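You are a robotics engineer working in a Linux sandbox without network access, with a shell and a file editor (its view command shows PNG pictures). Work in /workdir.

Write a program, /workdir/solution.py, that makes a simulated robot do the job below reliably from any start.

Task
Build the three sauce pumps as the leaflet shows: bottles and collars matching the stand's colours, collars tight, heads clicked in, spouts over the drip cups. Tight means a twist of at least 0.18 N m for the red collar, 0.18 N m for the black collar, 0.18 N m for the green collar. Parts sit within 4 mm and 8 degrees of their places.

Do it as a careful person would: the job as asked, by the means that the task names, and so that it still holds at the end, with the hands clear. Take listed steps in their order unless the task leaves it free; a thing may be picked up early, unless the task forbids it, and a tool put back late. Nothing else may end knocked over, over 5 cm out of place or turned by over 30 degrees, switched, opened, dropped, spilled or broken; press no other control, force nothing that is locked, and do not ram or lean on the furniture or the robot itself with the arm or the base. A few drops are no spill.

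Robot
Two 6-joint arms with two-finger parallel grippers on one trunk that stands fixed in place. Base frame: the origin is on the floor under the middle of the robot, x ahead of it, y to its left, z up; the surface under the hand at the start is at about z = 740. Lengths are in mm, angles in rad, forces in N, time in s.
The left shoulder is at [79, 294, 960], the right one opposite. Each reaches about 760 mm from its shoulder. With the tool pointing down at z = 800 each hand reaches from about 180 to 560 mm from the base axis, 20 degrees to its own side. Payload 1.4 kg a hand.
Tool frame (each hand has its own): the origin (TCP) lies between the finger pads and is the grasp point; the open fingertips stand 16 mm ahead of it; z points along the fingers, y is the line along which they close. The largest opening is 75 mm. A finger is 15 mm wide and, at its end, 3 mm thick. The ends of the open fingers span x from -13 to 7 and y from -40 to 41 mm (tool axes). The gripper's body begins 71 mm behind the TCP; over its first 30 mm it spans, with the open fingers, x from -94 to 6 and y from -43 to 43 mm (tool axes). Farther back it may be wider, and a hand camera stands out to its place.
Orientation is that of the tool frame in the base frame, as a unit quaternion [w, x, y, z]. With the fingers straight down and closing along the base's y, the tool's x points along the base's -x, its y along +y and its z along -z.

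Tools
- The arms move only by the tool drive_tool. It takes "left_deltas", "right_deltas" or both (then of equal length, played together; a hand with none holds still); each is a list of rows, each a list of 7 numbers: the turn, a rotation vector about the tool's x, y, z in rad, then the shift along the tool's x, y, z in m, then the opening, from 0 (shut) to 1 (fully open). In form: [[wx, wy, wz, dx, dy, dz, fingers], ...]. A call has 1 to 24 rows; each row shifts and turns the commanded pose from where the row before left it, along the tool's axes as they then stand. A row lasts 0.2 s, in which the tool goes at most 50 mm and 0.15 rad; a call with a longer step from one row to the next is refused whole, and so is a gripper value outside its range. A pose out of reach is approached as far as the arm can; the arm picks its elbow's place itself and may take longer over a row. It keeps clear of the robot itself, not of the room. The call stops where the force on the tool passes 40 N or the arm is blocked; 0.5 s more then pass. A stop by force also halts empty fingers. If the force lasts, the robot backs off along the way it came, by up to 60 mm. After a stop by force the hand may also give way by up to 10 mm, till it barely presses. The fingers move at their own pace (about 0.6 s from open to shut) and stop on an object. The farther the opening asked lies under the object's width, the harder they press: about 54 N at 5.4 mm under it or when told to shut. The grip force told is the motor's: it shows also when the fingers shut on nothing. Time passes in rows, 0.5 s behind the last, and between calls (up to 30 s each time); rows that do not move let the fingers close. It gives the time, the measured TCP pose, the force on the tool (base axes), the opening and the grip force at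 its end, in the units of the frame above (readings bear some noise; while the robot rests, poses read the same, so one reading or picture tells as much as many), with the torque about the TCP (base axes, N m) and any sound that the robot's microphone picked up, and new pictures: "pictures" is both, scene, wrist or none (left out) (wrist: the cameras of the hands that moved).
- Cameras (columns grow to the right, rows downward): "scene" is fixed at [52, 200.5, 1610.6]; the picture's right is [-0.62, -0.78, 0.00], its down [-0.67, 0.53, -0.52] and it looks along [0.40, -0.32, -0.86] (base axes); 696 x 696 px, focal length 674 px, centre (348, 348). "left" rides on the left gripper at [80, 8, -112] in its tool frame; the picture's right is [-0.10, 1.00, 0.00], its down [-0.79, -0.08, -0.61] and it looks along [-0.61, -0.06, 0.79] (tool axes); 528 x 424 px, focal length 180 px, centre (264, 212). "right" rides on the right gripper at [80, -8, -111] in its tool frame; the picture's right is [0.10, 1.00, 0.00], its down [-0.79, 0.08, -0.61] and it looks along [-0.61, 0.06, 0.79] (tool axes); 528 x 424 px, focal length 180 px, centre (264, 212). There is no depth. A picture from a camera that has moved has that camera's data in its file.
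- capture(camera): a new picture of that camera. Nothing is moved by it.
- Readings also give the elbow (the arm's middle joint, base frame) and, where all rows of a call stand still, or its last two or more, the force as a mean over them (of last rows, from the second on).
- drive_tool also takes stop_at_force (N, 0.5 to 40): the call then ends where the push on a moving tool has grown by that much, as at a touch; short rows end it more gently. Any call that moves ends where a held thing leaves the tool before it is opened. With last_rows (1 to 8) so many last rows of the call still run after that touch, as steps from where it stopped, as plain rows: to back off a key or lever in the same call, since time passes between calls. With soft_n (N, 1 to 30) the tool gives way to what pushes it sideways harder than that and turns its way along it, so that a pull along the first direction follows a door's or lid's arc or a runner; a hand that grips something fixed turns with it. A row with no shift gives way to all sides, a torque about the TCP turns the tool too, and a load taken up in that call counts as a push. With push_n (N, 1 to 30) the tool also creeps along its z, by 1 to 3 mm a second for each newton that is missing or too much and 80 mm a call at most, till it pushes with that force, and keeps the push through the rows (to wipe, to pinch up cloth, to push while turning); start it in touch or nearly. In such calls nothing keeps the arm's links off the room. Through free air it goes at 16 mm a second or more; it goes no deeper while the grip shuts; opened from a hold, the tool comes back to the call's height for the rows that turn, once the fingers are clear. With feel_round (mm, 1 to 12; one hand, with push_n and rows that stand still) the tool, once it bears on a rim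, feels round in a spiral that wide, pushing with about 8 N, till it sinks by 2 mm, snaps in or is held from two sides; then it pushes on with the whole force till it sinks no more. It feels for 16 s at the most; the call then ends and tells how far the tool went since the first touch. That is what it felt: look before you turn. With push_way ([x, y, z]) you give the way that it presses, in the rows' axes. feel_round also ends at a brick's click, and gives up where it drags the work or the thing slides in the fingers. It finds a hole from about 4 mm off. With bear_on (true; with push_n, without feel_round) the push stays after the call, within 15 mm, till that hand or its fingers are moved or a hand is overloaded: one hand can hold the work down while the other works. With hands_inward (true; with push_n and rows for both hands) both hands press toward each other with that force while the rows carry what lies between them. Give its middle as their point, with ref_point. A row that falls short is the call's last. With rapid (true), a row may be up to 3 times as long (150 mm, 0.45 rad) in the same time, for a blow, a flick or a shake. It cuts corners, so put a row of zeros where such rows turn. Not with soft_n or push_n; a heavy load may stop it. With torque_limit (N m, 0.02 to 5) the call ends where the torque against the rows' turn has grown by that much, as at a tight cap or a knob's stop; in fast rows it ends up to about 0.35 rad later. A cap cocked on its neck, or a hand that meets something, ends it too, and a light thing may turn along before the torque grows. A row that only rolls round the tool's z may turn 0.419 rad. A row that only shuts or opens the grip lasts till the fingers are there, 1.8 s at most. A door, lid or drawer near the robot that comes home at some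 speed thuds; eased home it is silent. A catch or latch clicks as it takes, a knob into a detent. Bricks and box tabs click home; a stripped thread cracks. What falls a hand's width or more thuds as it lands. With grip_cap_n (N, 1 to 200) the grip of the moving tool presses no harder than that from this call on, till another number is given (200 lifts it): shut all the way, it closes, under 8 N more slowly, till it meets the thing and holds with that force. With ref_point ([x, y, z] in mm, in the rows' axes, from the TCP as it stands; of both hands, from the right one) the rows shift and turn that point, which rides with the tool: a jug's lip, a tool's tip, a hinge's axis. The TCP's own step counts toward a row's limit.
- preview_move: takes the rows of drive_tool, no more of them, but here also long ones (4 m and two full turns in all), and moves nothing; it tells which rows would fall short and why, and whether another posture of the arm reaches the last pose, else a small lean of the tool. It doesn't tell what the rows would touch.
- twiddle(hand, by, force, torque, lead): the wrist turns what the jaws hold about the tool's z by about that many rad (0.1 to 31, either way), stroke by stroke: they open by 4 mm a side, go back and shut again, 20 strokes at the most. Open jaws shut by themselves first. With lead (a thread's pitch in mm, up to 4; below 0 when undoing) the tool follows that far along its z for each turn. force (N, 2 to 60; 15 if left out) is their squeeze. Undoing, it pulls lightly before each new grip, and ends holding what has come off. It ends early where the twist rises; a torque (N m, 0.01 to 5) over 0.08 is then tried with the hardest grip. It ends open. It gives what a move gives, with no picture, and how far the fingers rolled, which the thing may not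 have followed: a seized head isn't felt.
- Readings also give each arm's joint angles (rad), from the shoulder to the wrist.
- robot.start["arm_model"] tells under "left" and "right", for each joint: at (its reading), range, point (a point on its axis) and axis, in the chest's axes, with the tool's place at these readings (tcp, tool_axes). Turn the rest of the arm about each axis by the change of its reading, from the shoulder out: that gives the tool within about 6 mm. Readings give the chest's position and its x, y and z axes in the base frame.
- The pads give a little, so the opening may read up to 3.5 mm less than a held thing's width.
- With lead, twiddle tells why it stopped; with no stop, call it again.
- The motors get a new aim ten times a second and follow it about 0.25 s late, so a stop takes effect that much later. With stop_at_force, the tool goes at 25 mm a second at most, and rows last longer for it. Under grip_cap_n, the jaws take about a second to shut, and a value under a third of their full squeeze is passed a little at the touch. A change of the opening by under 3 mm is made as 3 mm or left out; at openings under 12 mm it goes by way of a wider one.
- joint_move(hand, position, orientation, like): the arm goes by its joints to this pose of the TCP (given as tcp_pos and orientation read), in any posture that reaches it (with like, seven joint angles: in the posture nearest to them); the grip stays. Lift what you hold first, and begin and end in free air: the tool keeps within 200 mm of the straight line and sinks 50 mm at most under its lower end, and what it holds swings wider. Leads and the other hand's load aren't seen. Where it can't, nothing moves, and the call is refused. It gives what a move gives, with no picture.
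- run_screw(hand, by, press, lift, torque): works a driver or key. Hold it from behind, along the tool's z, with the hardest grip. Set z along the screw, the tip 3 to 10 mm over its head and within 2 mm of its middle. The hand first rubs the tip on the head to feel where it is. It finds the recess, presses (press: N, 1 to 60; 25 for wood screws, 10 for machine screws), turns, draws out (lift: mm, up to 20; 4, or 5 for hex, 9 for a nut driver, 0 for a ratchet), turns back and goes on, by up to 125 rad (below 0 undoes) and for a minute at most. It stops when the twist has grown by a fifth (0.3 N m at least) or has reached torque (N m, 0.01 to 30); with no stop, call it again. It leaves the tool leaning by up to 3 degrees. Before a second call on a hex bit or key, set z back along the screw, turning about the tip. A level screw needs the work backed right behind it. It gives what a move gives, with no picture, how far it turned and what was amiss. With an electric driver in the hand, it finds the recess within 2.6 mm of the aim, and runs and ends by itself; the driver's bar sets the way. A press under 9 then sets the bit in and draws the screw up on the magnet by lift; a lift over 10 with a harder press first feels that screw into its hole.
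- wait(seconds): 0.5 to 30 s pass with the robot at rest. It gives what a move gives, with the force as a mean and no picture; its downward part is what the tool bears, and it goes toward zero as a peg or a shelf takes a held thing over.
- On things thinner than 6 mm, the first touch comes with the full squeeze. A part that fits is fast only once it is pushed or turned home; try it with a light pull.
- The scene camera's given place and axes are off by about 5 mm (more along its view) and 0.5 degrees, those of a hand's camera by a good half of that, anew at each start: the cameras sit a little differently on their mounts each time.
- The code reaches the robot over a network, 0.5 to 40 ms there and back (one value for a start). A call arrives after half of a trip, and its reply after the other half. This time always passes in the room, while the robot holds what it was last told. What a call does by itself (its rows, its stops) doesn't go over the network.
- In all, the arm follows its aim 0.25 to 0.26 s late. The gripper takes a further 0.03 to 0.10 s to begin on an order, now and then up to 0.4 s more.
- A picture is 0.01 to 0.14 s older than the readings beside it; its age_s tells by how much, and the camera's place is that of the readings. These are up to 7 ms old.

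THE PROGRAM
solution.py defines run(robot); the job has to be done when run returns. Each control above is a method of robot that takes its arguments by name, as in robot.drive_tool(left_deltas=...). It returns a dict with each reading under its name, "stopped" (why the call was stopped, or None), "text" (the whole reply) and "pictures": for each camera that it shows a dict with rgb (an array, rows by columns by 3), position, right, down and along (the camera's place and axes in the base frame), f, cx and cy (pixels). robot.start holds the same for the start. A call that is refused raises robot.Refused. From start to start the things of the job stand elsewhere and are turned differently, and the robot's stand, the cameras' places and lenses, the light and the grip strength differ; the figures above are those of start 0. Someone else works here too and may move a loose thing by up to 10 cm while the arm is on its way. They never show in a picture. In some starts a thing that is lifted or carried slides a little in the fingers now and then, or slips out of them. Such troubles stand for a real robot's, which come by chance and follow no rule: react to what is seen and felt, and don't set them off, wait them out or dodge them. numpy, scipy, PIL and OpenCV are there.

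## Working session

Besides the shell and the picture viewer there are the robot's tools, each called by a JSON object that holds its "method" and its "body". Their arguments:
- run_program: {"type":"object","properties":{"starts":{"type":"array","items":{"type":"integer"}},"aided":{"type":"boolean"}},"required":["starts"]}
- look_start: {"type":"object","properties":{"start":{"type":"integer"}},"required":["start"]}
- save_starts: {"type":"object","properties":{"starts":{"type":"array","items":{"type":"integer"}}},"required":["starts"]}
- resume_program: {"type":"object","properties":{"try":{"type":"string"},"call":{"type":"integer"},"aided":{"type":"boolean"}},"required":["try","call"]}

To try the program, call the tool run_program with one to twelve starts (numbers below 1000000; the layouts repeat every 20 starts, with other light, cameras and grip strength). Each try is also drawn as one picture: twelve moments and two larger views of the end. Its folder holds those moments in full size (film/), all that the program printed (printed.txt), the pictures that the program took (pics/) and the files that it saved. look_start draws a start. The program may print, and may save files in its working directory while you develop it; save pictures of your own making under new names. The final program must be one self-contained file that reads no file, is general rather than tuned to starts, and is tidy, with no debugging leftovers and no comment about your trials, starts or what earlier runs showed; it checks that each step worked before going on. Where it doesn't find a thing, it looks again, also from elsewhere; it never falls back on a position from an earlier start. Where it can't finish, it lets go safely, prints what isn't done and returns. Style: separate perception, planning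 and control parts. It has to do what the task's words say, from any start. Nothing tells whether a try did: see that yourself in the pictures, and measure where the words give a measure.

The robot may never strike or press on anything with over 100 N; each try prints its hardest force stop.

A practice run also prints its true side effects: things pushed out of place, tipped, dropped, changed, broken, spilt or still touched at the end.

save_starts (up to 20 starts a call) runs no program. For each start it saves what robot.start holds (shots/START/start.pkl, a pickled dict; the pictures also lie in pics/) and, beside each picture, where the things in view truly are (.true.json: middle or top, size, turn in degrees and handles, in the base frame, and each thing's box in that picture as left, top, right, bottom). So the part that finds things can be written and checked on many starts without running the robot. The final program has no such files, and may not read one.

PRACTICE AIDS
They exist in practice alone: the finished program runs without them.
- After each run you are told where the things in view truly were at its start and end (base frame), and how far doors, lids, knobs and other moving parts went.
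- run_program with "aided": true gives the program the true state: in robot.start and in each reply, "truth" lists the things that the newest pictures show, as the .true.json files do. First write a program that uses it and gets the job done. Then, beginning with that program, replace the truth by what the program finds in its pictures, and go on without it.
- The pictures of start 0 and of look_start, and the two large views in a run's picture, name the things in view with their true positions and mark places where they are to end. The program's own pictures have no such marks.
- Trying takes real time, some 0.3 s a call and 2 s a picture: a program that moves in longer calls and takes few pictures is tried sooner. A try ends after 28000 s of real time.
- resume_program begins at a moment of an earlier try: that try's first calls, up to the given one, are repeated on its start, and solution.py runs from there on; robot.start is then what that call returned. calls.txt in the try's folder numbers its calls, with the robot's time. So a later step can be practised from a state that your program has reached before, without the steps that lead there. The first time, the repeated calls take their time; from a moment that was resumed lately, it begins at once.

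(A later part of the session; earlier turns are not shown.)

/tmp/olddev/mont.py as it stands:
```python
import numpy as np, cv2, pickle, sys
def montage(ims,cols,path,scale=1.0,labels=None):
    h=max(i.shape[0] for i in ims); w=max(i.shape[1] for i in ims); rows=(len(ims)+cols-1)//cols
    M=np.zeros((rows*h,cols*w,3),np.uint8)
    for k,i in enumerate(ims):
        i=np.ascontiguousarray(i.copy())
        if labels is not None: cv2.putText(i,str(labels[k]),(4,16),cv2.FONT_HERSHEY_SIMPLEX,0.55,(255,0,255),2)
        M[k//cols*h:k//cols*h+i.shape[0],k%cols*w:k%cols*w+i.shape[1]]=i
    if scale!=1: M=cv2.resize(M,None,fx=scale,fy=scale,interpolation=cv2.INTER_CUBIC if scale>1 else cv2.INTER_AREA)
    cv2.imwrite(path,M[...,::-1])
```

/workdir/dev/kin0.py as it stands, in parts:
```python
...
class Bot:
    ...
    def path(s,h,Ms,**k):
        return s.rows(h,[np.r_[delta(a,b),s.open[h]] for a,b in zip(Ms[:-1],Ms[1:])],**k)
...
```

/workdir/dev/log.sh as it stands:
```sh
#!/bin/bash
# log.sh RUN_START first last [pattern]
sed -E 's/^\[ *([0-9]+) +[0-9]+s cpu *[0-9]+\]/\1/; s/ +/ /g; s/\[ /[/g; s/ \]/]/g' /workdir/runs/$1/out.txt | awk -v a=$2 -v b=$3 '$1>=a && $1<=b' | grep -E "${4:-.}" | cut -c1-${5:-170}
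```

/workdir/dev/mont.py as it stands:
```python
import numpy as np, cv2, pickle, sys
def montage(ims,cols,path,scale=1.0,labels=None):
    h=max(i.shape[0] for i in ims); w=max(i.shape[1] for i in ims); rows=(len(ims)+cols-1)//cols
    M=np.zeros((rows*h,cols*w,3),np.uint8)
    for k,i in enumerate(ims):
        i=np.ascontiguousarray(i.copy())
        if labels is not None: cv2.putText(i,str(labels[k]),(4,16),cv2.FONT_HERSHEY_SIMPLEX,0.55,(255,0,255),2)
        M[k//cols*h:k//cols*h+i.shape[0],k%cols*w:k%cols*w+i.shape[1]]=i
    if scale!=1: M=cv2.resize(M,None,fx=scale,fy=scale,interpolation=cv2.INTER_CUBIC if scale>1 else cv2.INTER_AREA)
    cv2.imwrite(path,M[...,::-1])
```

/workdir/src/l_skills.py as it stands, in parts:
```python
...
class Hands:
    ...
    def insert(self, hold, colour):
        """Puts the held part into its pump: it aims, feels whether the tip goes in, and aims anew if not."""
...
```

```bash
cd /workdir && cat > dev/slips.py <<'E'
import sys,glob,cv2,re,os; sys.path.insert(0,'/workdir/dev')
from mont import montage
ims=[];n=0
for pat in sys.argv[1:]:
  for r in sorted(glob.glob(f'/workdir/runs/{pat}*')):
    L=[(int(l[1:5]),' '.join(l.split(']',1)[1].split())) for l in open(r+'/out.txt') if l.startswith('[')]
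    for f in sorted(glob.glob(r+'/dbg/*slipped*')):
        c=int(os.path.basename(f)[:4]); T=[t for k,t in L if k==c and (t.startswith('slip?') or t.startswith('in hand'))]
        print(n,os.path.basename(r),c,' | '.join(T[:2])); im=cv2.resize(cv2.imread(f)[...,::-1],(266,266),interpolation=cv2.INTER_AREA).copy()
        cv2.putText(im,f'#{n}',(200,20),0,.7,(0,255,0),2); ims.append(im); n+=1
montage(ims[:30],6,'/workdir/pics/m.png'); montage(ims[30:60] or ims[:1],6,'/workdir/pics/m2.png')
E
python dev/slips.py 044 045 046 047
```

```text
0 044_start60 810 slip? 24 0.32 22 0.7 6.94 | in hand spring [ -0.05 -10.03 0.03 -1.59 0.18 -1.12]
1 044_start61 255 slip? 28 0.32 31 0.6 2.85 | in hand tube [-0.21 -0.93 -0.18 1.89 0.31 1.99]
2 044_start67 739 slip? 11 0.17 16 0.66 4.03 | in hand spring [ 0.42 3.94 0.13 -0.7 -0.02 4.78]
3 044_start69 398 slip? 38 0.34 42 0.66 4.4 | in hand green collar [ 0.12 -7.73 0.04 -1.41 -0.1 -1.01]
4 044_start69 1210 slip? 34 0.16 38 0.65 3.58 | in hand head [-1.07 -0.28 0.79 1.69 0.26 1.13]
5 044_start71 427 slip? 19 0.05 18 0.5 2.52 | in hand green collar [ 0. 0.17 -0. -2.08 -0.03 -1.32]
6 044_start72 159 slip? 30 0.17 28 0.7 7.06 | in hand drip cup [ 0.79 -0.09 -0.83 -5.6 0.08 -3.53]
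7 044_start72 996 slip? 52 0.05 57 0.43 10.37 | in hand head [ -0.55 -17.8 0.46 -2.25 -0.14 -1.45]
8 044_start76 101 slip? 30 0.33 31 0.6 6.21 | in hand drip cup [ -0.17 -11.25 0. 0.75 0.49 3.02]
9 044_start76 144 slip? 31 0.33 29 0.56 4.52 | in hand drip cup [-0.2 -8.39 0.02 0.2 0.01 2.53]
10 044_start78 73 slip? 52 0.36 63 0.64 38.48 | in hand tube [ -0.04 -19.05 0.41 0.2 -0.13 0.86]
11 044_start79 101 slip? 29 0.36 30 0.61 4.71 | in hand drip cup [ 0.1 -8.8 -0. 0.52 -0.28 2.14]
12 044_start79 173 slip? 28 0.4 30 0.65 5.07 | in hand drip cup [ 0.23 -8.9 -0.01 0.59 -0.49 2.63]
13 045_start80 369 slip? 64 0.4 67 0.65 5.52 | in hand red bottle [-0.26 -0.84 0.05 -3.7 0.22 -2.69]
14 045_start86 100 slip? 42 0.25 38 0.44 6.03 | in hand head [ 0.56 10.4 -0.85 1.7 -0.09 2.85]
15 045_start88 412 slip? 66 0.14 71 0.26 12.12 | in hand red bottle [-0.47 -9.25 0.1 1.95 0.03 3.3 ]
16 045_start88 414 slip? 73 0.19 73 0.36 17.58 | in hand red bottle [-0.01 -7.69 -0.22 5.85 -0.11 13.91]
17 045_start93 140 slip? 30 0.25 33 0.53 9.27 | in hand drip cup [ 0.2 -17.26 0.01 1.03 -0.31 4.64]
18 045_start93 297 slip? 55 0.36 56 0.65 13.47 | in hand green bottle [ 0.31 7.47 -0.65 0.54 0.28 0.26]
19 045_start95 115 slip? 28 0.37 33 0.6 6.14 | in hand drip cup [ 0.08 -10.58 -0. 0.3 -0.12 3.99]
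20 045_start95 117 slip? 32 0.25 32 0.43 1.66 | in hand drip cup [-0.48 1.48 -0. -0.68 0.98 -0.55]
21 045_start95 194 slip? 22 0.42 26 0.86 3.13 | in hand drip cup [-0.01 5.26 -0. -1.43 -0.08 -1.03]
22 046_start123 119 slip? 26 0.33 29 0.56 4.21 | in hand drip cup [-0.03 8.98 0.01 0.02 0.08 0.28]
23 046_start125 183 slip? 51 0.23 54 0.48 7.56 | in hand green bottle [-1.88 3.39 -0.7 2.22 0.32 1.19]
24 046_start125 297 slip? 26 0.26 32 0.5 7.36 | in hand tube [-0.06 5.35 -0.05 -2.49 0.11 -1.73]
25 046_start125 343 slip? 28 0.3 32 0.75 18.4 | in hand tube [-0.02 7.21 -0. 3.56 -0.1 2.67]
26 046_start125 933 slip? 12 0.17 17 0.5 7.68 | in hand spring [-0.34 4.58 -0.1 -1.77 0.98 12.19]
27 046_start125 935 slip? 15 0.09 19 0.48 6.0 | in hand spring [-0.22 14.7 0. -1.58 0.19 -0.99]
28 046_start125 937 slip? 21 0.12 25 0.58 8.16 | in hand spring [-0.19 12.03 0.04 0.3 0.63 3.71]
29 046_start125 939 slip? 27 0.08 34 0.32 13.0 | in hand spring [-0.19 8.05 0.06 3.34 0.67 12.57]
30 046_start125 941 slip? 32 0.13 41 0.3 16.55 | in hand spring [ 0.38 -9.85 -0.07 7.15 0.34 17.8 ]
31 046_start128 136 slip? 30 0.17 31 0.39 12.84 | in hand spring [ 0.02 -20.87 -0.14 0.82 -0.17 1.12]
32 046_start129 122 slip? 21 0.49 32 0.82 3.23 | in hand drip cup [-0.09 6.53 -0.02 -0.13 0.01 0.7 ]
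33 046_start129 200 slip? 29 0.08 29 0.54 9.67 | in hand drip cup [ 0.2 -6.23 -0.14 -5.9 0.19 -3.93]
34 046_start129 338 slip? 33 0.28 34 0.45 8.58 | in hand drip cup [ 0. -12.8 -0. -2.33 0.02 -1.69]
35 046_start129 414 slip? 32 0.21 33 0.39 3.87 | in hand drip cup [-0.04 5.72 0. 0.14 0.14 2.06]
36 046_start129 687 slip? 40 0.24 38 0.47 11.23 | in hand black bottle [ 0.17 -6.36 -0.01 -0.01 0.12 0. ]
37 046_start129 1072 slip? 23 0.12 29 0.82 3.11 | in hand black collar [ 0.04 -0.75 -0.01 1.3 0.04 3.22]
38 046_start129 1422 slip? 51 0.13 58 0.36 8.62 | in hand head [ -0.42 -13.46 0.81 -1.92 -0.09 -1.29]
39 046_start136 117 slip? 29 0.36 31 0.6 5.41 | in hand drip cup [ 0.11 -8.84 0. 0.71 -0.22 3.23]
40 046_start136 160 slip? 28 0.42 30 0.67 3.97 | in hand drip cup [ 0. -6.11 0.01 0.23 -0.05 3.13]
41 046_start138 150 slip? 27 0.45 23 0.77 5.16 | in hand spring [-0.05 1.73 -0.26 -3.69 -0.33 -2.37]
42 046_start138 243 slip? 31 0.2 31 0.52 8.37 | in hand drip cup [ 0.09 -12.46 0.01 1.07 0.22 6.65]
43 046_start138 245 slip? 29 0.4 24 0.66 4.3 | in hand drip cup [ 0.02 -8.69 0. -0.33 0.27 -0.24]
44 046_start138 296 slip? 28 0.33 28 0.55 1.67 | in hand drip cup [-0.38 -2.77 0.2 0.33 0.47 0.46]
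45 046_start139 77 slip? 30 0.36 33 0.59 5.23 | in hand drip cup [ 0.11 -9.36 -0.02 0.64 0.2 2.64]
46 046_start139 181 slip? 50 0.42 48 0.8 5.62 | in hand black bottle [-0.01 -1.22 -0.34 3.72 0.13 3.17]
47 047_start140 71 slip? 20 0.38 18 0.85 2.9 | in hand spring [ 0.08 4.86 0.14 -0.8 -0.06 -0.53]
48 047_start140 242 slip? 47 0.34 43 0.69 4.15 | in hand red bottle [ 0.04 -0.92 0.04 -2.7 -0.17 -1.96]
49 047_start142 162 slip? 22 0.51 34 0.83 3.11 | in hand drip cup [-0.17 6.32 -0.04 -0.1 0.05 0.61]
50 047_start142 187 slip? 22 0.43 31 0.82 3.3 | in hand drip cup [-0.04 6.58 -0.01 -0.16 -0. 0.84]
51 047_start142 214 slip? 64 0.29 62 0.54 6.35 | in hand green bottle [ 0.24 -3.36 -0.39 0.38 -0.26 0.35]
52 047_start143 1050 slip? 25 0.22 27 0.47 10.32 | in hand spring [ 0.46 -18.42 -0.17 0.94 -0.54 1.15]
53 047_start143 1122 slip? 23 0.42 26 0.77 8.71 | in hand spring [-0.26 15.53 0.19 -0.63 0.37 -0.45]
54 047_start146 166 slip? 27 0.22 28 0.57 2.87 | in hand drip cup [-0.07 2.61 0.07 -1.5 -0.05 -1.1 ]
55 047_start146 228 slip? 45 0.26 44 0.42 3.67 | in hand green bottle [ 0.04 -2.76 0.01 -0.47 0. -0.34]
56 047_start150 198 slip? 53 0.34 41 0.57 3.76 | in hand green bottle [ 0.33 2.06 0.08 0.44 -0.1 0.16]
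57 047_start152 123 slip? 22 0.5 22 0.79 2.2 | in hand drip cup [-0.1 4.65 -0.03 -0.05 -0.02 0.26]
58 047_start152 336 slip? 25 0.42 25 0.8 1.25 | in hand green collar [-0.08 -3. 0.06 -0.01 -0.04 -0. ]
59 047_start153 71 slip? 38 0.36 37 0.88 7.7 | in hand tube [ 0.18 4.79 0.39 -1.28 -0.07 -0.88]
60 047_start153 98 slip? 30 0.22 27 0.63 2.78 | in hand drip cup [-0.46 0.02 0.08 -2.08 0.68 -1.49]
61 047_start153 765 slip? 14 0.15 16 0.84 4.17 | in hand spring [-0.04 2.78 -0.02 0.33 0.31 4.4 ]
62 047_start155 763 slip? 13 0.38 16 0.88 9.07 | in hand spring [ 0.07 -3.46 0.06 -11.91 -0.04 4.51]
63 047_start155 765 slip? 13 0.09 16 0.75 5.89 | in hand spring [-0.14 -4.08 -0.14 -6.54 0.47 2.27]
64 047_start157 232 slip? 71 0.39 66 0.66 7.03 | in hand red bottle [ 0.15 -4.31 0.07 2.62 -0.01 2.96]
65 047_start157 346 slip? 74 0.24 88 0.81 42.24 | in hand tube [ 0.43 -21.85 -0.5 -0.22 0.07 2.3 ]
66 047_start157 864 slip? 21 0.29 19 0.77 3.43 | in hand spring [-0.01 -2.77 -0. -1.57 0.11 -1.1 ]
67 047_start157 1008 slip? 52 0.31 49 0.73 3.9 | in hand head [ 1.61 4.14 -0.44 -0.18 -0.39 -0.09]
```

View /workdir/pics/m.png

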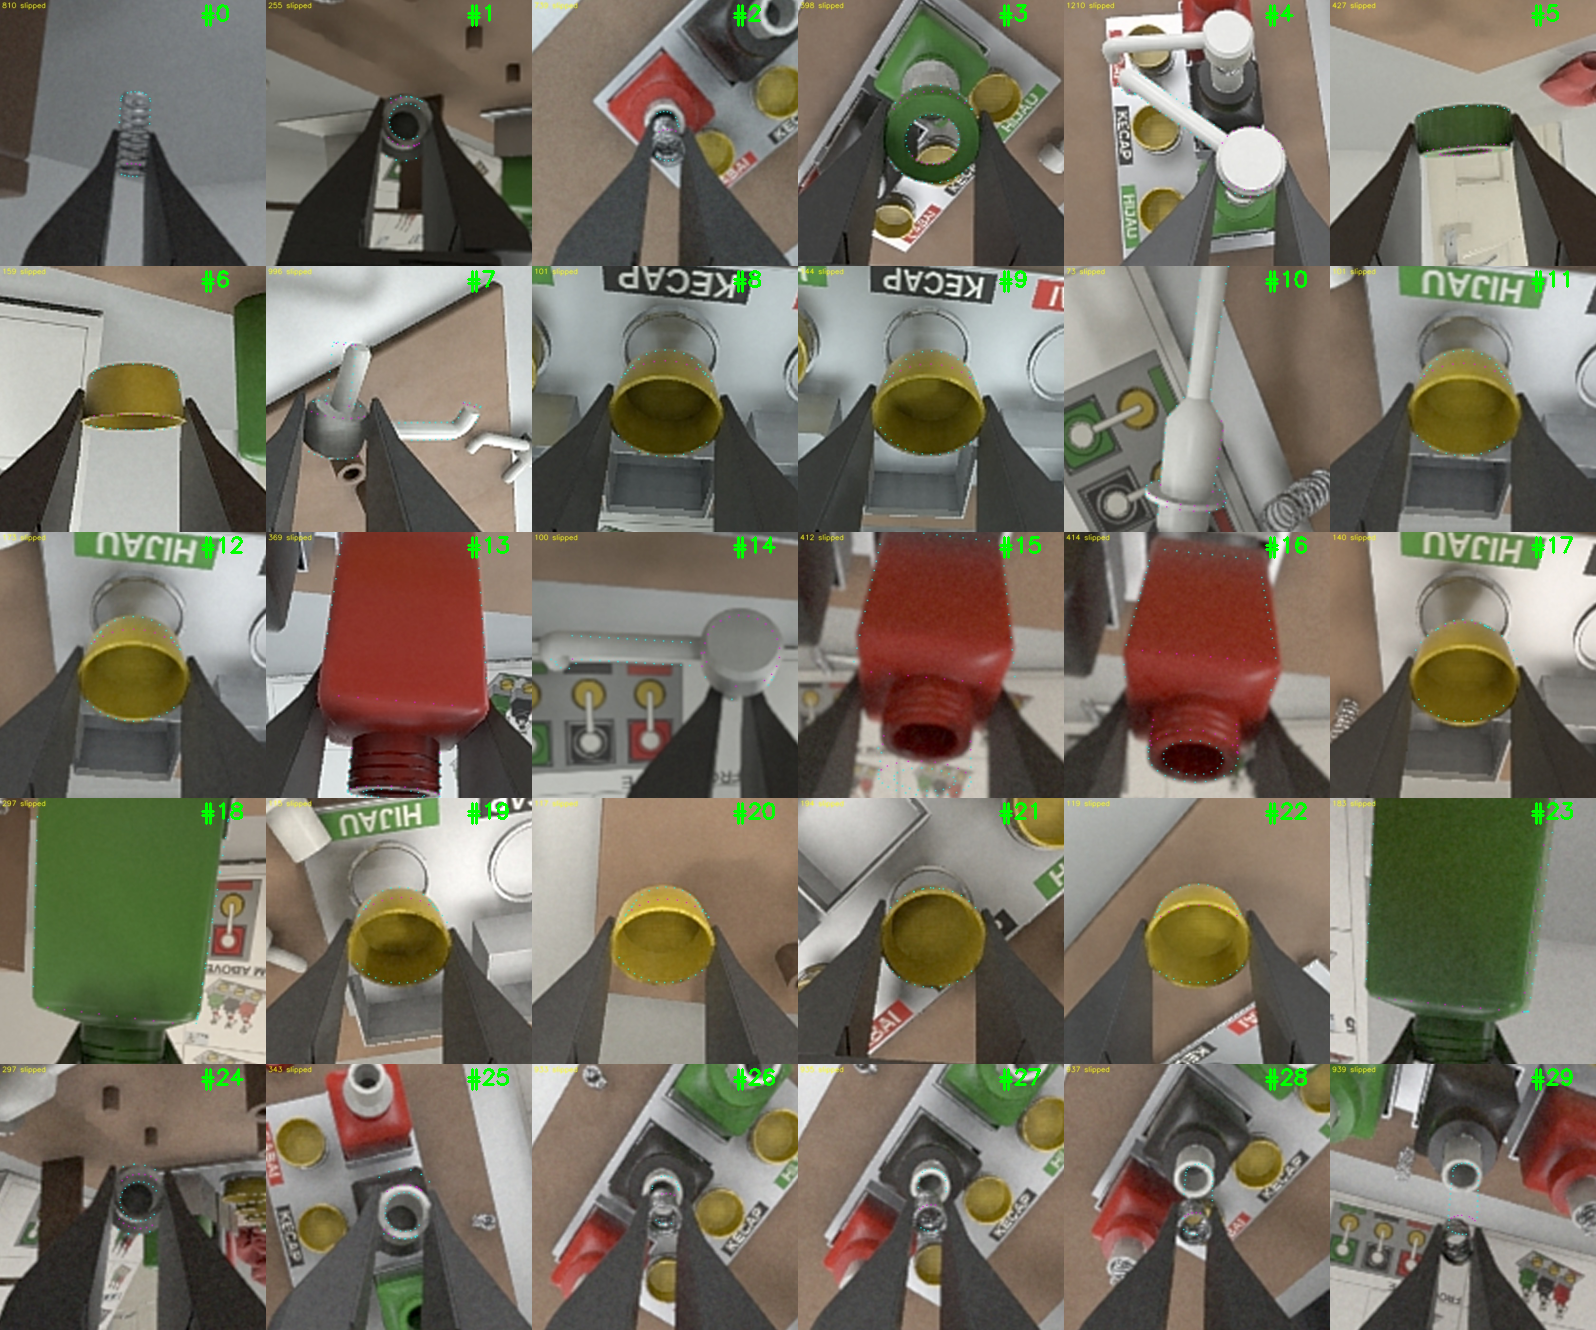

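View /workdir/pics/m2.png

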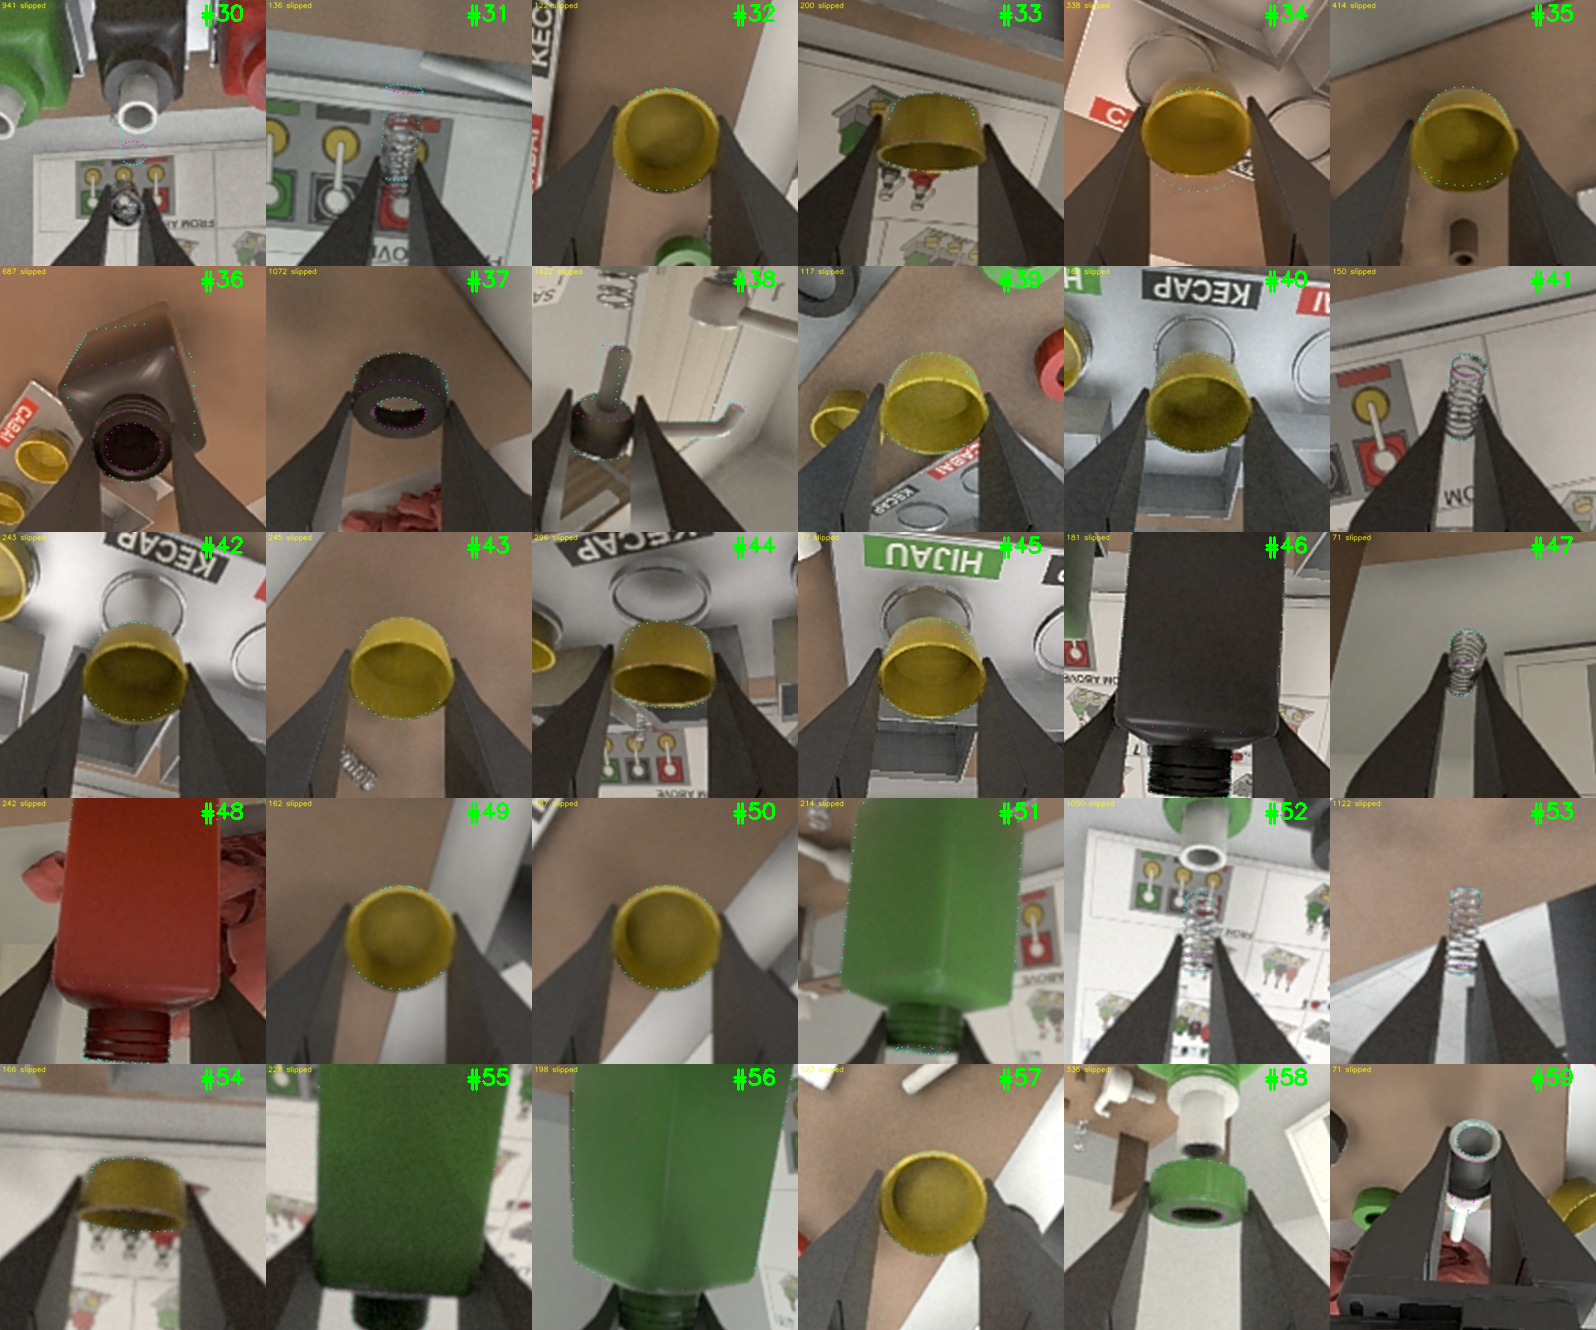

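```bash
cd /workdir && for r in 047_start143 047_start146 047_start140 046_start120; do echo == $r; dev/log.sh $r 0 3000 'tow |towed|eased' 110; done; cat src/e_world.py
```

```text
== 047_start143
187 tow [-155. 0. 0.] [-4.14 -0.43 -0.24]
189 tow [-155. 0. 0.] [10.2 -0.6 0.9]
191 tow [-155. 0. 0.] [13.3 -0.1 0.7]
193 tow [-143.4 -4.55 0.] [12.6 -0.3 -1.1]
195 tow [-132.49 -8.69 0.] [13. 0.1 -1.]
197 tow [-115.74 -11.54 0.] [10. 1.2 -2.6]
199 tow [-98.72 -12.24 0.] [10.5 0.8 -2.6]
201 tow [-90.11 -12.05 0.] [12.3 0.6 -5.4]
203 tow [-77.24 -12.58 0.] [8.8 1.5 -6.]
204 eased [1.48 0.62 -2.89]
209 towed [-0. 0. 6.8 46.19 8.67 -0.]
1180 tow [76.67 5.78 0.] [-0.26 0.64 0.21]
1182 tow [76.67 5.78 0.] [-13.8 0.6 0.7]
1184 tow [76.67 5.78 0.] [-18.4 0.6 -1.]
1186 tow [73.17 6.2 0.] [-13.7 1.2 -2.6]
1188 tow [61.02 6.93 0.] [-13.6 -0.7 -6.5]
1190 tow [47.07 7.52 0.] [-11.2 -1.5 -3.8]
1192 tow [35.24 7.05 0.] [-13.9 -3.3 -3.5]
1194 tow [23.07 6.74 0.] [-17.1 -3.1 -4.1]
1196 tow [10.19 5.99 0.] [-17. -3.3 -5.2]
1198 tow [4.3 5.62 0.] [-14.4 -4.2 -6.2]
1200 tow [4.3 5.62 0.] [-23.1 -5.1 -3.9]
1202 tow [2.66 5.52 0.] [-17.1 -6.4 -5.7]
1204 tow [2.66 5.52 0.] [-16. -6.5 -3.3]
1206 tow [-3.7 3.74 0.] [-6.4 -8.8 -2.7]
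1207 eased [-3. -4.21 -3.15]
1212 towed [-0. 0. -0. -3.68 3.74 -0.]
== 047_start146
950 tow [-155. 0. 0.] [0.52 -0.47 1.7]
952 tow [-155. 0. 0.] [9.3 0.8 0.3]
954 tow [-155. 0. 0.] [14.4 1.8 0.5]
956 tow [-141.02 -1.68 0.] [9.7 1.2 -1.6]
958 tow [-128.98 -3.61 0.] [12.2 1.1 -2.5]
960 tow [-117.46 -4.79 0.] [12.8 0.5 -3.]
962 tow [-103.8 -5.69 0.] [11.6 0.1 -4.9]
963 eased [2.01 2.33 -1.75]
968 towed [-0. 0. 4.44 30.87 8.61 -0.]
1012 tow [50.73 6.31 0.] [-5.7 2.22 0.]
1014 tow [50.73 6.31 0.] [-9.5 0.7 0.1]
1016 tow [50.73 6.31 0.] [-13.5 -0.3 -0.1]
1018 tow [44.18 7.41 0.] [-15.4 0.1 -2.3]
1020 tow [30.56 6.71 0.] [-13.8 -3. -4.]
1022 tow [18.99 5.8 0.] [-14.7 -1.7 -3.5]
1024 tow [7.51 5.2 0.] [-16.4 -2.1 -4.6]
1026 tow [2.89 4.69 0.] [-11.1 -3.8 -4.2]
1028 tow [2.89 4.69 0.] [-11.4 -5.9 -4.3]
1030 tow [0.69 4.38 0.] [-3.8 -8. -6.1]
1031 eased [-1.21 -5.5 -3.65]
1036 towed [-0. 0. 0.28 -0.57 4.57 -0.]
== 047_start140
751 tow [-155. 0. 0.] [3.35 -1.7 0.58]
753 tow [-155. 0. 0.] [10.1 0.6 0.9]
755 tow [-155. 0. 0.] [12.3 0.7 0.6]
757 tow [-143.86 -1.29 0.] [16.8 -1.5 -3.]
759 tow [-129.03 -3.03 0.] [12.4 -1.2 -2.2]
761 tow [-117.44 -4.53 0.] [11.8 -1.8 -4.8]
763 tow [-103.63 -5.46 0.] [10.4 -0.8 -7.8]
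764 eased [3.22 2.62 -5.16]
769 towed [-0. 0. 4.62 31.5 8.86 -0.]
813 tow [-102.34 -5.98 0.] [-0.46 0.14 2.14]
815 tow [-102.34 -5.98 0.] [10.5 -3. -0.7]
817 tow [-99.21 -6.07 0.] [4.9 3.4 -1.3]
819 tow [-87.65 -6.98 0.] [11.2 1.7 -1.]
821 tow [-73.57 -7.34 0.] [12.1 -0.7 -3.5]
823 tow [-57.67 -6.85 0.] [9.8 -0.9 -4.]
825 tow [-46.51 -6.41 0.] [11. -0.1 -5.7]
826 eased [2.79 3.85 -3.53]
831 towed [0. 0. 9.59 63.31 22.44 -0.]
936 tow [106.33 19.41 -0.] [2.05 -0.98 2.29]
938 tow [106.33 19.41 -0.] [-11.9 0.9 1.]
940 tow [106.33 19.41 -0.] [-12.2 0.2 -0.4]
942 tow [103.16 18.73 -0.] [-16.8 2.6 -0.2]
944 tow [90.11 15.67 -0.] [-10.3 -1.4 -6.5]
946 tow [76.74 12.57 -0.] [-11.4 -2.3 -6.8]
948 tow [63.18 10.1 -0.] [-13. -1.8 -9.1]
950 tow [50.15 8.32 -0.] [-11.6 -3.4 -10.2]
952 tow [35.95 6.15 -0.] [-12.2 -1.6 -10.4]
954 tow [22.66 4.1 -0.] [-10.6 -3.5 -12.1]
956 tow [11.17 3.47 -0.] [-15.8 -2.9 -13.5]
958 tow [4.05 2.91 -0.] [-8.8 -3.3 -14.2]
960 tow [3.25 2.86 -0.] [-16.1 -1.8 -11.6]
962 tow [1.23 2.57 -0.] [-5.6 -7.4 -12.4]
963 eased [1.27 -5.7 -5.67]
968 towed [0. 0. 0.66 -1.69 3. -0.]
== 046_start120
146 tow [-110. 0. 0.] [-0.08 0.71 2.02]
148 tow [-110. 0. 0.] [9.3 -1.3 0.7]
150 tow [-110. 0. 0.] [13.2 0.4 -0.1]
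152 tow [-98.98 -1.1 0.] [11.6 0.3 0.1]
154 tow [-85.8 -2.02 0.] [11.6 0.3 -1.4]
156 tow [-73.31 -2.72 0.] [8.5 1.5 -2.3]
158 tow [-58.73 -2.72 0.] [12.4 -2.1 -2.9]
160 tow [-44.37 -2.85 0.] [11.5 -0.9 -4.8]
162 tow [-31.61 -2.7 0.] [11. -1.2 -5.7]
164 tow [-18.9 -2.7 0.] [12.3 -0.7 -6.]
166 tow [-5.85 -1.35 0.] [9.9 -0.1 -4.9]
168 tow [-4.05 -1.32 0.] [10.4 -0.9 -8.1]
170 tow [-0.3 -0.77 0.] [3.2 3.3 -7.5]
171 eased [2.64 3.59 -6.68]
176 towed [-0. 0. 9.75 64.36 20.87 -0.]
915 tow [108.11 17.85 0.] [0.19 0.07 0.26]
917 tow [108.11 17.85 0.] [-8.9 1.2 1.]
919 tow [108.11 17.85 0.] [-11.9 1. 0.7]
921 tow [104.8 17.02 0.] [-17.6 1. -1.9]
923 tow [90. 13.83 0.] [-17.3 0. -4.8]
925 tow [75. 12. 0.] [-12.2 -0.7 -9.1]
927 tow [60.44 9.64 0.] [-4.1 -3.8 -10.1]
929 tow [48.75 8.84 0.] [-12. -2.5 -10.7]
931 tow [36.58 6.85 0.] [-14. -2.6 -10.9]
933 tow [20.79 4.61 0.] [-12.7 -2.9 -13.8]
935 tow [10.43 3.25 0.] [-11.8 -3.2 -12.5]
937 tow [5.97 3.03 0.] [-17.3 -1.8 -12.2]
939 tow [1.98 2.27 0.] [-15.3 -2.9 -11.2]
940 eased [1.48 -5.6 -5.37]
945 towed [-0. 0. 0.74 -1.3 2.76 0.]
from d_vision import *
from dbg import P, D6, snap, tell_truth, describe, checkpoint  #dbg

# ======================================================================================================================
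# Perception: what is known of the room, and where the hands' cameras are in it
# ======================================================================================================================


class World:
    """unseen holds room that is shunned till it has been looked at, and doubted the places where a part was not.

    first_place is the pose at which the board lay at the start.
    """

    def __init__(self, base_pose):
        self.base_pose = base_pose
        self.arms = [ArmState(name, base_pose) for name in ("left", "right")]
        self.parts, self.obstacles, self.unseen, self.doubted = [], [], [], []
        self.scene_pose, self.first_place = None, np.eye(4)
        self.rejected = []  #dbg

    def bodies(self, without=()):
        """All that rests in the room."""
        held = [arm.held for arm in self.arms]
        return FIXTURE + self.obstacles + [p for p in self.parts if p not in held and p not in without]

    def all_but(self, part):
        """Everything else that may hide a part, held things too."""
        return FIXTURE + self.obstacles + [p for p in self.parts if p is not part]

    def other(self, arm):
        return self.arms[1 - self.arms.index(arm)]

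    def missing(self):
        return list((Counter(KIT) - Counter(part.kind for part in self.parts)).elements())

    def loose(self):
        return [body for body in self.bodies() if isinstance(body, Part) and body.station is None]

    def seated(self, name, colour):
        return next((part for part in self.parts if part.kind.name == name and part.station == colour), None)

    def stack(self, name, colour):
        """The parts of a pump that guide the named one, the foremost first."""
        return [self.seated(guide, colour) for guide in FITTINGS[name].guides]

    def spot(self, name, colour, level):
        """The point at a level on the axis along which the named part goes in."""
        for guide in self.stack(name, colour)[:1]:
            return apply(guide.pose, on_axis(level - guide.pose[2, 3]))
        return np.array([RING_X if name == CUP.name else POCKET_X, STATION_Y[colour], level])

    def board_shift(self):
        """How far the rack has come from its first place."""
        rack = np.array([RACK_X, HOLDER_YS[1], 0])
        return norm(apply(self.first_place, rack) - rack)

    def forget(self, part):
        self.parts.remove(part)
        self.doubted.append(part.middle)


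def fit_mount(arm, pictures, openings):
    """Finds where the hand's camera sits from the outlines of the fingers."""
    views = [View(picture, arm.mount) for picture in pictures]

    def measure(pose, about):
        pairs = []
        for view, opening in zip(views, openings):
            view.pose, bodies = pose, GRIPPER.bodies(np.eye(4), opening)[:3]
            edges = Edges(view, bodies[:2], bodies)
            pairs.append((edges, -edges.jacobian(about)))
        return pairs

    return fit_pose(arm.mount, np.zeros(3), spread(0.1 * DEG, 1.5), measure, (5, 3, 2, 1, 0.7))


def hand_view(world, arm, picture, unsure=()):
    """A hand camera's picture with its true pose, found from what rests in it; the arm's calibration learns from it."""
    tool_in_camera = inverse(arm.mount)
    guess, pivot = arm.tool @ arm.mount, tool_in_camera[:3, 3]
    view = View(picture, guess, GRIPPER.bodies(tool_in_camera, arm.opening)[:3], world.other(arm).bodies())
    scene, doubt = world.bodies(), arm.model.doubt(arm.q)
    if arm.held:
        scene = scene + [Body(arm.held.shape, arm.tool @ arm.in_hand)]
    blur = view.focal * (np.sqrt(doubt.diagonal()[:3].max()) + np.sqrt(doubt.diagonal()[3:].max()) / 300)
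    marks = FIXTURE if len(Edges(view, FIXTURE, scene)) > 350 else world.bodies(unsure)
    fit = fit_camera(view, marks, scene, doubt, (2.5, 1.2, 0.7), pivot) if blur < 3.5 else Fit(guess, None)
    if fit.support < 0.45:
        first, view.pose = fit, guess
        search_camera(view, 4 * doubt, pivot)
        fit = max(first, fit_camera(view, marks, scene, doubt, (6, 3, 1.5, 1, 0.7), pivot), key=lambda f: f.support)
    view.located = fit.support > 0.33 and fit.count > 25
    view.pose, view.fit = fit.pose if view.located else guess, fit
    if view.located:
        arm.saw_tool_at(view.pose @ tool_in_camera, fit.information / 4 + np.linalg.inv(spread(0.1, 100)))
        arm.clarity += 0.15 * (fit.support - arm.clarity)
    return view


def scene_view(world, picture):
    view = View(picture, world.base_pose @ picture_pose(picture) if world.scene_pose is None else world.scene_pose)
    view.others = [body for arm in world.arms for body in arm.bodies()]
    return view


def locate_scene_camera(world, view):
    world.scene_pose = fit_camera(view, FIXTURE, world.bodies(), spread(0.03, 15), (8, 4, 2, 1, 0.7)).pose


def follow_board(world, view):
    """The board is loose. If the fixed camera shows it pushed, all that does not ride on it gets its new place."""
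    others = [body for body in world.all_but(None) if body not in FIXTURE]

    def fit(turn, way, widths):
        covariance = np.diag(np.square([1e-5, 1e-5, turn, way, way, 1e-3]))
        return fit_body([view], FIXTURE[0], others, covariance, widths, along=FIXTURE[1:])

    still, pushed = fit(1e-5, 1e-3, (1,)), fit(0.05, 20, (14, 7, 3, 1.5, 1))
    if pushed.support < max(0.3, still.support + 0.08):
        return
    back = inverse(pushed.pose)
    P('BOARD MOVED', pose_step(np.eye(4), pushed.pose) * D6, still.support, pushed.support)  #dbg
    view.pose = world.scene_pose = back @ world.scene_pose
    world.first_place = back @ world.first_place
    for body in world.obstacles + world.unseen + [part for part in world.loose() if ground(part.middle) < 0]:
        body.pose = back @ body.pose
    for arm in world.arms:
        arm.model.move_frame(back)
        arm.seen_miss = np.zeros(6)
```

```bash
cd /workdir && cat src/k_looking.py; sed -n 1,110p src/f_detect.py
```

```text
from j_control import *

# ======================================================================================================================
# Control: looking
# ======================================================================================================================

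WORK_LOW, WORK_HIGH = np.array([-232.0, -470, -9]), np.array([262.0, 450, 135])
STRAY = np.array([70.0, 80, 0])
ROOM_LOW, ROOM_HIGH = np.array([-260.0, -560, -6]), np.array([330.0, 660, 230])


def grid_over(low, high, step=40.0):
    x, y = np.meshgrid(np.arange(low[0], high[0] + 1, step), np.arange(low[1], high[1] + 1, step))
    return np.stack([x, y, 0 * x + 10], -1).reshape(-1, 3)


class Lookout:
    """Takes pictures, moving the hands for them where need be, and brings the world's record in line with them."""

    def __init__(self, control, random):
        self.control, self.world, self.random = control, control.world, random
        self.last_view = {}

    def look(self, arm, *unsure):
        """A hand camera's view, located by what rests in it, the unsure parts aside.

        If it is far from what the readings say, the arm may not be at rest yet, or the board have been pushed.
        """
        for last_try in (False, True):
            expected = arm.tool
            view = self.last_view[arm] = hand_view(self.world, arm, self.control.picture(arm.name), unsure)
            P('  look' if view.located else 'NOT LOCATED', arm.name[0], view.fit.count, view.fit.support, pose_step(expected, arm.tool) * D6)  #dbg
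            if last_try or view.located and gap_between(expected, arm.tool)[0] < 5.5:
                return view
            self.control.rest(arm, 3)
            self.look_from_above()

    def glance(self, arm):
        """A hand camera's view, placed by the readings alone."""
        return View(self.control.picture(arm.name), arm.tool @ arm.mount,
                    GRIPPER.bodies(inverse(arm.mount), arm.opening)[:3])

    def look_from_above(self):
        view = scene_view(self.world, self.control.picture("scene"))
        follow_board(self.world, view)
        return view

    def find_mount(self, arm):
        pictures, openings = [], []
        for width in (MAX_OPENING, 25):
            self.control.set_fingers(arm, width)
            self.control.rest(arm)
            pictures.append(self.control.picture(arm.name))
            openings.append(arm.opening)
        arm.mount = fit_mount(arm, pictures, openings).pose

    def look_around(self, points, count, heights=(160, 240), arms=None, earlier=()):
        """Views of these points from new sides, by whichever hand gets the better ones."""
        views, bodies = [], self.world.bodies()

        def seen_from(view):
            quality = sight_quality(view, points, view.pose, view.covered(view.robot, 8))
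            return view.eye, quality * in_sight(bodies, view.eye, points)

        seen = [seen_from(view) for view in earlier]
        for _ in range(count):
            options = [(gain * (1 if joint_way(arm.q, HOME) > 60 else 0.6), arm, q) for arm in arms or self.world.arms
                       for q, gain in plan_look(self.world, arm, self.last_view[arm], points, seen, heights, self.random)]
            for _, arm, q in sorted(options, key=lambda option: -option[0])[:8]:
                try:
                    self.control.go(arm, q)
                except Setback:
                    continue
                view = self.look(arm)
                seen.append(seen_from(view))
                if view.located:
                    views.append(view)
                break
        return views

    def survey(self):
        """Calibrates the arms and finds the leaflet, the heaps and the parts."""
        world, (left, right) = self.world, self.world.arms
        first = scene_view(world, self.control.robot.start["pictures"]["scene"])
        locate_scene_camera(world, first)
        behind = Shape(UNKNOWN).box((BOARD_HALF[0] + 30, -600, TABLE_Z), (400, 600, 300)).finish()
        beside = Shape(UNKNOWN).box((-300, BOARD_HALF[1] + 70, TABLE_Z), (400, 700, 190)).finish()
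        world.unseen = [Body(behind, np.eye(4)), Body(beside, np.eye(4))]
        views = []
        for arm in world.arms:
            self.find_mount(arm)
            views.append(self.look(arm))
        views, points = [view for view in views if view.located], grid_over(WORK_LOW + 40, WORK_HIGH - 30)
        views += self.look_around(points[points[:, 1] > 80], 6, (190, 260), [left], views)
        views += self.look_around(points[points[:, 1] < 200], 2, (190, 260), [right], views)
        views += self.look_around(points[points[:, 1] < 200], 7, (150, 230), [right], views)
        self.control.park(right)
        views.append(scene_view(world, self.control.picture("scene")))
        locate_scene_camera(world, views[-1])
        first.pose = world.scene_pose
        leaflet = find_leaflet(views + [first])
        world.obstacles, world.unseen = ([leaflet], []) if leaflet else ([], world.unseen[:1])
        find_missing(world, views, WORK_LOW, WORK_HIGH, ["bottle"])
        world.obstacles += find_heaps(world, views + [first], ROOM_LOW, ROOM_HIGH)
        P('SURVEY leaflet', leaflet and leaflet.pose[:3, 3])  #dbg
        self.take_stock(views, points, WORK_LOW, WORK_HIGH, True)

    def take_stock(self, views, points, low, high, whole):
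        """Finds the missing parts between two corners, which enclose the whole room or some of it.

        A part that shows only faintly, or one that is nowhere, calls for more views of it and of these points.
        """
        world = self.world
        find_missing(world, views, low, high)
        faint = [part for part in world.parts if part.faint]
        P('FAINT', *[part.kind for part in faint], 'missing', *world.missing())  #dbg
        for part in faint:
            views += self.look_around(part.middle + 20 * STAR, 2, (110, 200), earlier=views)
        if faint or whole and world.missing():
            views += self.look_around(points, 5 if whole else 1, (110, 200), earlier=views)
            world.parts = [part for part in world.parts if part not in faint]
            find_missing(world, views, low, high)
            P('STOCK missing', *world.missing())  #dbg
        for part in world.parts:
            part.faint = False

    def search(self, place=None):
        """Takes stock anew of the parts about a place, or of all."""
        low, high = WORK_LOW - STRAY, WORK_HIGH + STRAY + self.world.board_shift() * EX
        points = grid_over(low + 80, high - 60)
        if place is not None:
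            low, high = np.maximum(place - (160, 160, 400), low), np.minimum(place + (160, 160, 400), high)
            points = grid_over(low + 40, high - 30, 30)
        self.look_from_above()
        views = self.look_around(points, 14 if place is None else 5, (130, 230))
        for arm in self.world.arms:
            self.control.park(arm)
        views.append(self.look_from_above())
        check_loose_parts(self.world, views, low, high + 50 * EZ)
        check_pumps(self.world, views)
        check_springs(self.world, views)
        self.take_stock(views, points, low, high + 50 * EZ, place is None)
        recognise_seated(self.world)
        P('SEARCHED', place, 'missing', *self.world.missing())  #dbg
from e_world import *

# ======================================================================================================================
# Perception: finding the loose things
# ======================================================================================================================


STAR = np.array([way for way in itertools.product((-1, 0, 1), repeat=3) if any(way)], float)
SURE_MERIT = 1.6


def ramp(value, low, high):
    return np.clip((value - low) / (high - low), 0, 1)


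def blurred(image, sigma):
    return cv2.GaussianBlur(np.asarray(image, np.float32), (0, 0), sigma)


def find_leaflet(views):
    """The leaflet as a body, from the step in brightness along its outline; None if it does not show."""
    t = np.linspace(-0.92, 0.92, 12)
    u, v = np.r_[t, t, -1 + 0 * t, 1 + 0 * t], np.r_[0 * t, 1 + 0 * t, 0.5 + t / 2, 0.5 + t / 2]
    outward = np.repeat([[0, -1], [0, 1], [-1, 0], [1, 0]], len(t), 0) / (LEAFLET_HALF, LEAFLET_LENGTH)
    pairs = np.vstack([leaflet_face(*(np.c_[u, v] + way * outward).T) for way in (-8, 8)])
    paper = []
    for view in views:
        level = cv2.morphologyEx(np.log(view.balanced().min(-1) + 10), cv2.MORPH_CLOSE, np.ones((5, 5)))
        paper.append(np.where(view.covered(view.robot + FIXTURE, 3), np.nan, blurred(level, 1)).astype(np.float32))

    def score(places):
        points, total = apply(upright(np.c_[places[:, :2], np.full(len(places), TABLE_Z)], places[:, 2]), pairs), 0
        for view, level in zip(views, paper):
            pixels, depth = view.project(points)
            inner, outer = np.split(np.where(view.inside(pixels, depth), sample(level, pixels), np.nan), 2, 1)
            total = total + np.nansum(np.clip(inner - outer, -0.05, 0.15), 1)
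        return total

    grid = np.stack(np.meshgrid(np.arange(140.0, 320, 8), np.arange(-330.0, 331, 8), np.arange(-0.5, 0.51, 0.04)), -1)
    grid = grid.reshape(-1, 3)
    best = grid[np.concatenate([score(part) for part in np.array_split(grid, 8)]).argmax()]
    leaflet = Body(leaflet_shape(), upright((best[0], best[1], TABLE_Z), best[2]))
    fit = fit_body(views, leaflet, FIXTURE, np.diag(np.r_[3e-4, 3e-4, 0.03, 8, 8, 0.1] ** 2), (5, 3, 1.5, 1))
    return Body(leaflet.shape, fit.pose) if fit.support > 0.4 and fit.count > 40 else None


def render(view, bodies, step=2):
    """Depth and material of these bodies and the table, at every step-th pixel."""
    rows, columns = np.mgrid[:view.size[1] // step, :view.size[0] // step]
    rays = view.rays(np.c_[columns.ravel(), rows.ravel()] * step + (step - 1) / 2)
    covered = view.covered(bodies, 1)[::step, ::step][:rows.shape[0], :rows.shape[1]].ravel()
    depth, material = np.full(len(rays), np.inf), np.zeros(len(rays), int)
    depth[covered], material[covered], _ = first_hits(bodies, view.eye, rays[covered])
    return depth.reshape(rows.shape), material.reshape(rows.shape)


def local_level(image, weight, sigma):
    """The smooth level of an image among the weighted pixels; small things that stand out are left out of it."""
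    small, weight = (cv2.resize(a.astype(np.float32), None, fx=0.25, fy=0.25, interpolation=cv2.INTER_AREA)
                     for a in (image * weight, weight))
    small, trust = small / np.maximum(weight, 1e-6), weight
    for tolerance in (0.12, 0.06, 0.04):
        level = blurred(small * trust, sigma / 4) / np.maximum(blurred(trust, sigma / 4), 1e-6)
        trust = weight / (1 + ((small - level) / tolerance) ** 4)
    return cv2.resize(level, image.shape[::-1], interpolation=cv2.INTER_LINEAR)


class Evidence:
    """For each material and each pixel of a view: whether a part of it shows there (-1 to 1), and how much that says."""

    def __init__(self, view, bodies):
        self.view = view
        depth, behind = render(view, bodies)
        self.depth, self.behind = (cv2.resize(a, tuple(view.size), interpolation=cv2.INTER_NEAREST)
                                   for a in (np.minimum(depth, 1e4).astype(np.float32), behind.astype(np.uint8)))
        self.free = ~view.covered(view.robot, 3)
        self.on_table = self.depth > 9e3
        red, green, blue = cv2.split(np.log(blurred(view.balanced(), 0.7) + 6))
        self.warm, self.yellow, light = red - green, green - blue, (red + green + blue) / 3
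        board = (self.behind == BROWN) & self.free & (np.abs(self.warm - 0.3) < 0.15)
        self.light = light - (np.percentile(light[board], 70) if board.sum() > 300 else 4.6)
        self.neutral = 1 - ramp(np.hypot(self.warm, self.yellow), 0.14, 0.26)

    def near(self, mask, pixels):
        return cv2.dilate(mask.astype(np.uint8), np.ones((2 * pixels + 1,) * 2, np.uint8)) > 0

    def _coloured(self, material):
        if material == YELLOW:
            return ramp(self.yellow, 0.45, 0.7) * (1 - ramp(self.warm, 0.45, 0.6)) * ramp(self.warm, -0.1, 0.05)
        return ramp(self.warm, 0.5, 0.75) if material == RED else ramp(-self.warm, 0.15, 0.35)

    def _black(self):
        share = (1 - ramp(np.hypot(self.warm, self.yellow) + 0.12 * self.light, 0.12, 0.24)) * ramp(-self.light, -0.1, 0.3)
        return share, np.where((self.behind == GREY) & ~self.on_table & (share > 0.3), 0.1, 1)

    def _white(self):
        table = self.on_table & self.free & (self.neutral > 0.5) & (self.light > -0.1)
        tint = self.warm + self.yellow
        stands_out = self.light - local_level(self.light, table, 14) + tint - local_level(tint, table, 20)
        on_board = self.neutral * ramp(self.light, -0.25, 0.1)
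        share = np.where(self.on_table, self.neutral * (0.3 * ramp(np.abs(stands_out), 0.03, 0.1) +
                                                        0.7 * ramp(stands_out, 0.03, 0.12)), on_board)
        unclear = self.near(self.on_table, 1) & self.near(~self.on_table, 1) | (self.behind == GREY) & ~self.on_table
        return share, np.where(unclear & (self.neutral > 0.5), 0, np.where(self.on_table, 0.6, 1))

    def _coil(self):
        level = self.view.balanced().mean(-1)
        speckle = blurred(np.abs(level - cv2.medianBlur(level, 5)), 1.0)
        plain = self.free & ((self.behind == BROWN) | self.on_table)
        speckle = speckle / max(np.median(speckle[plain]), 0.25)
```

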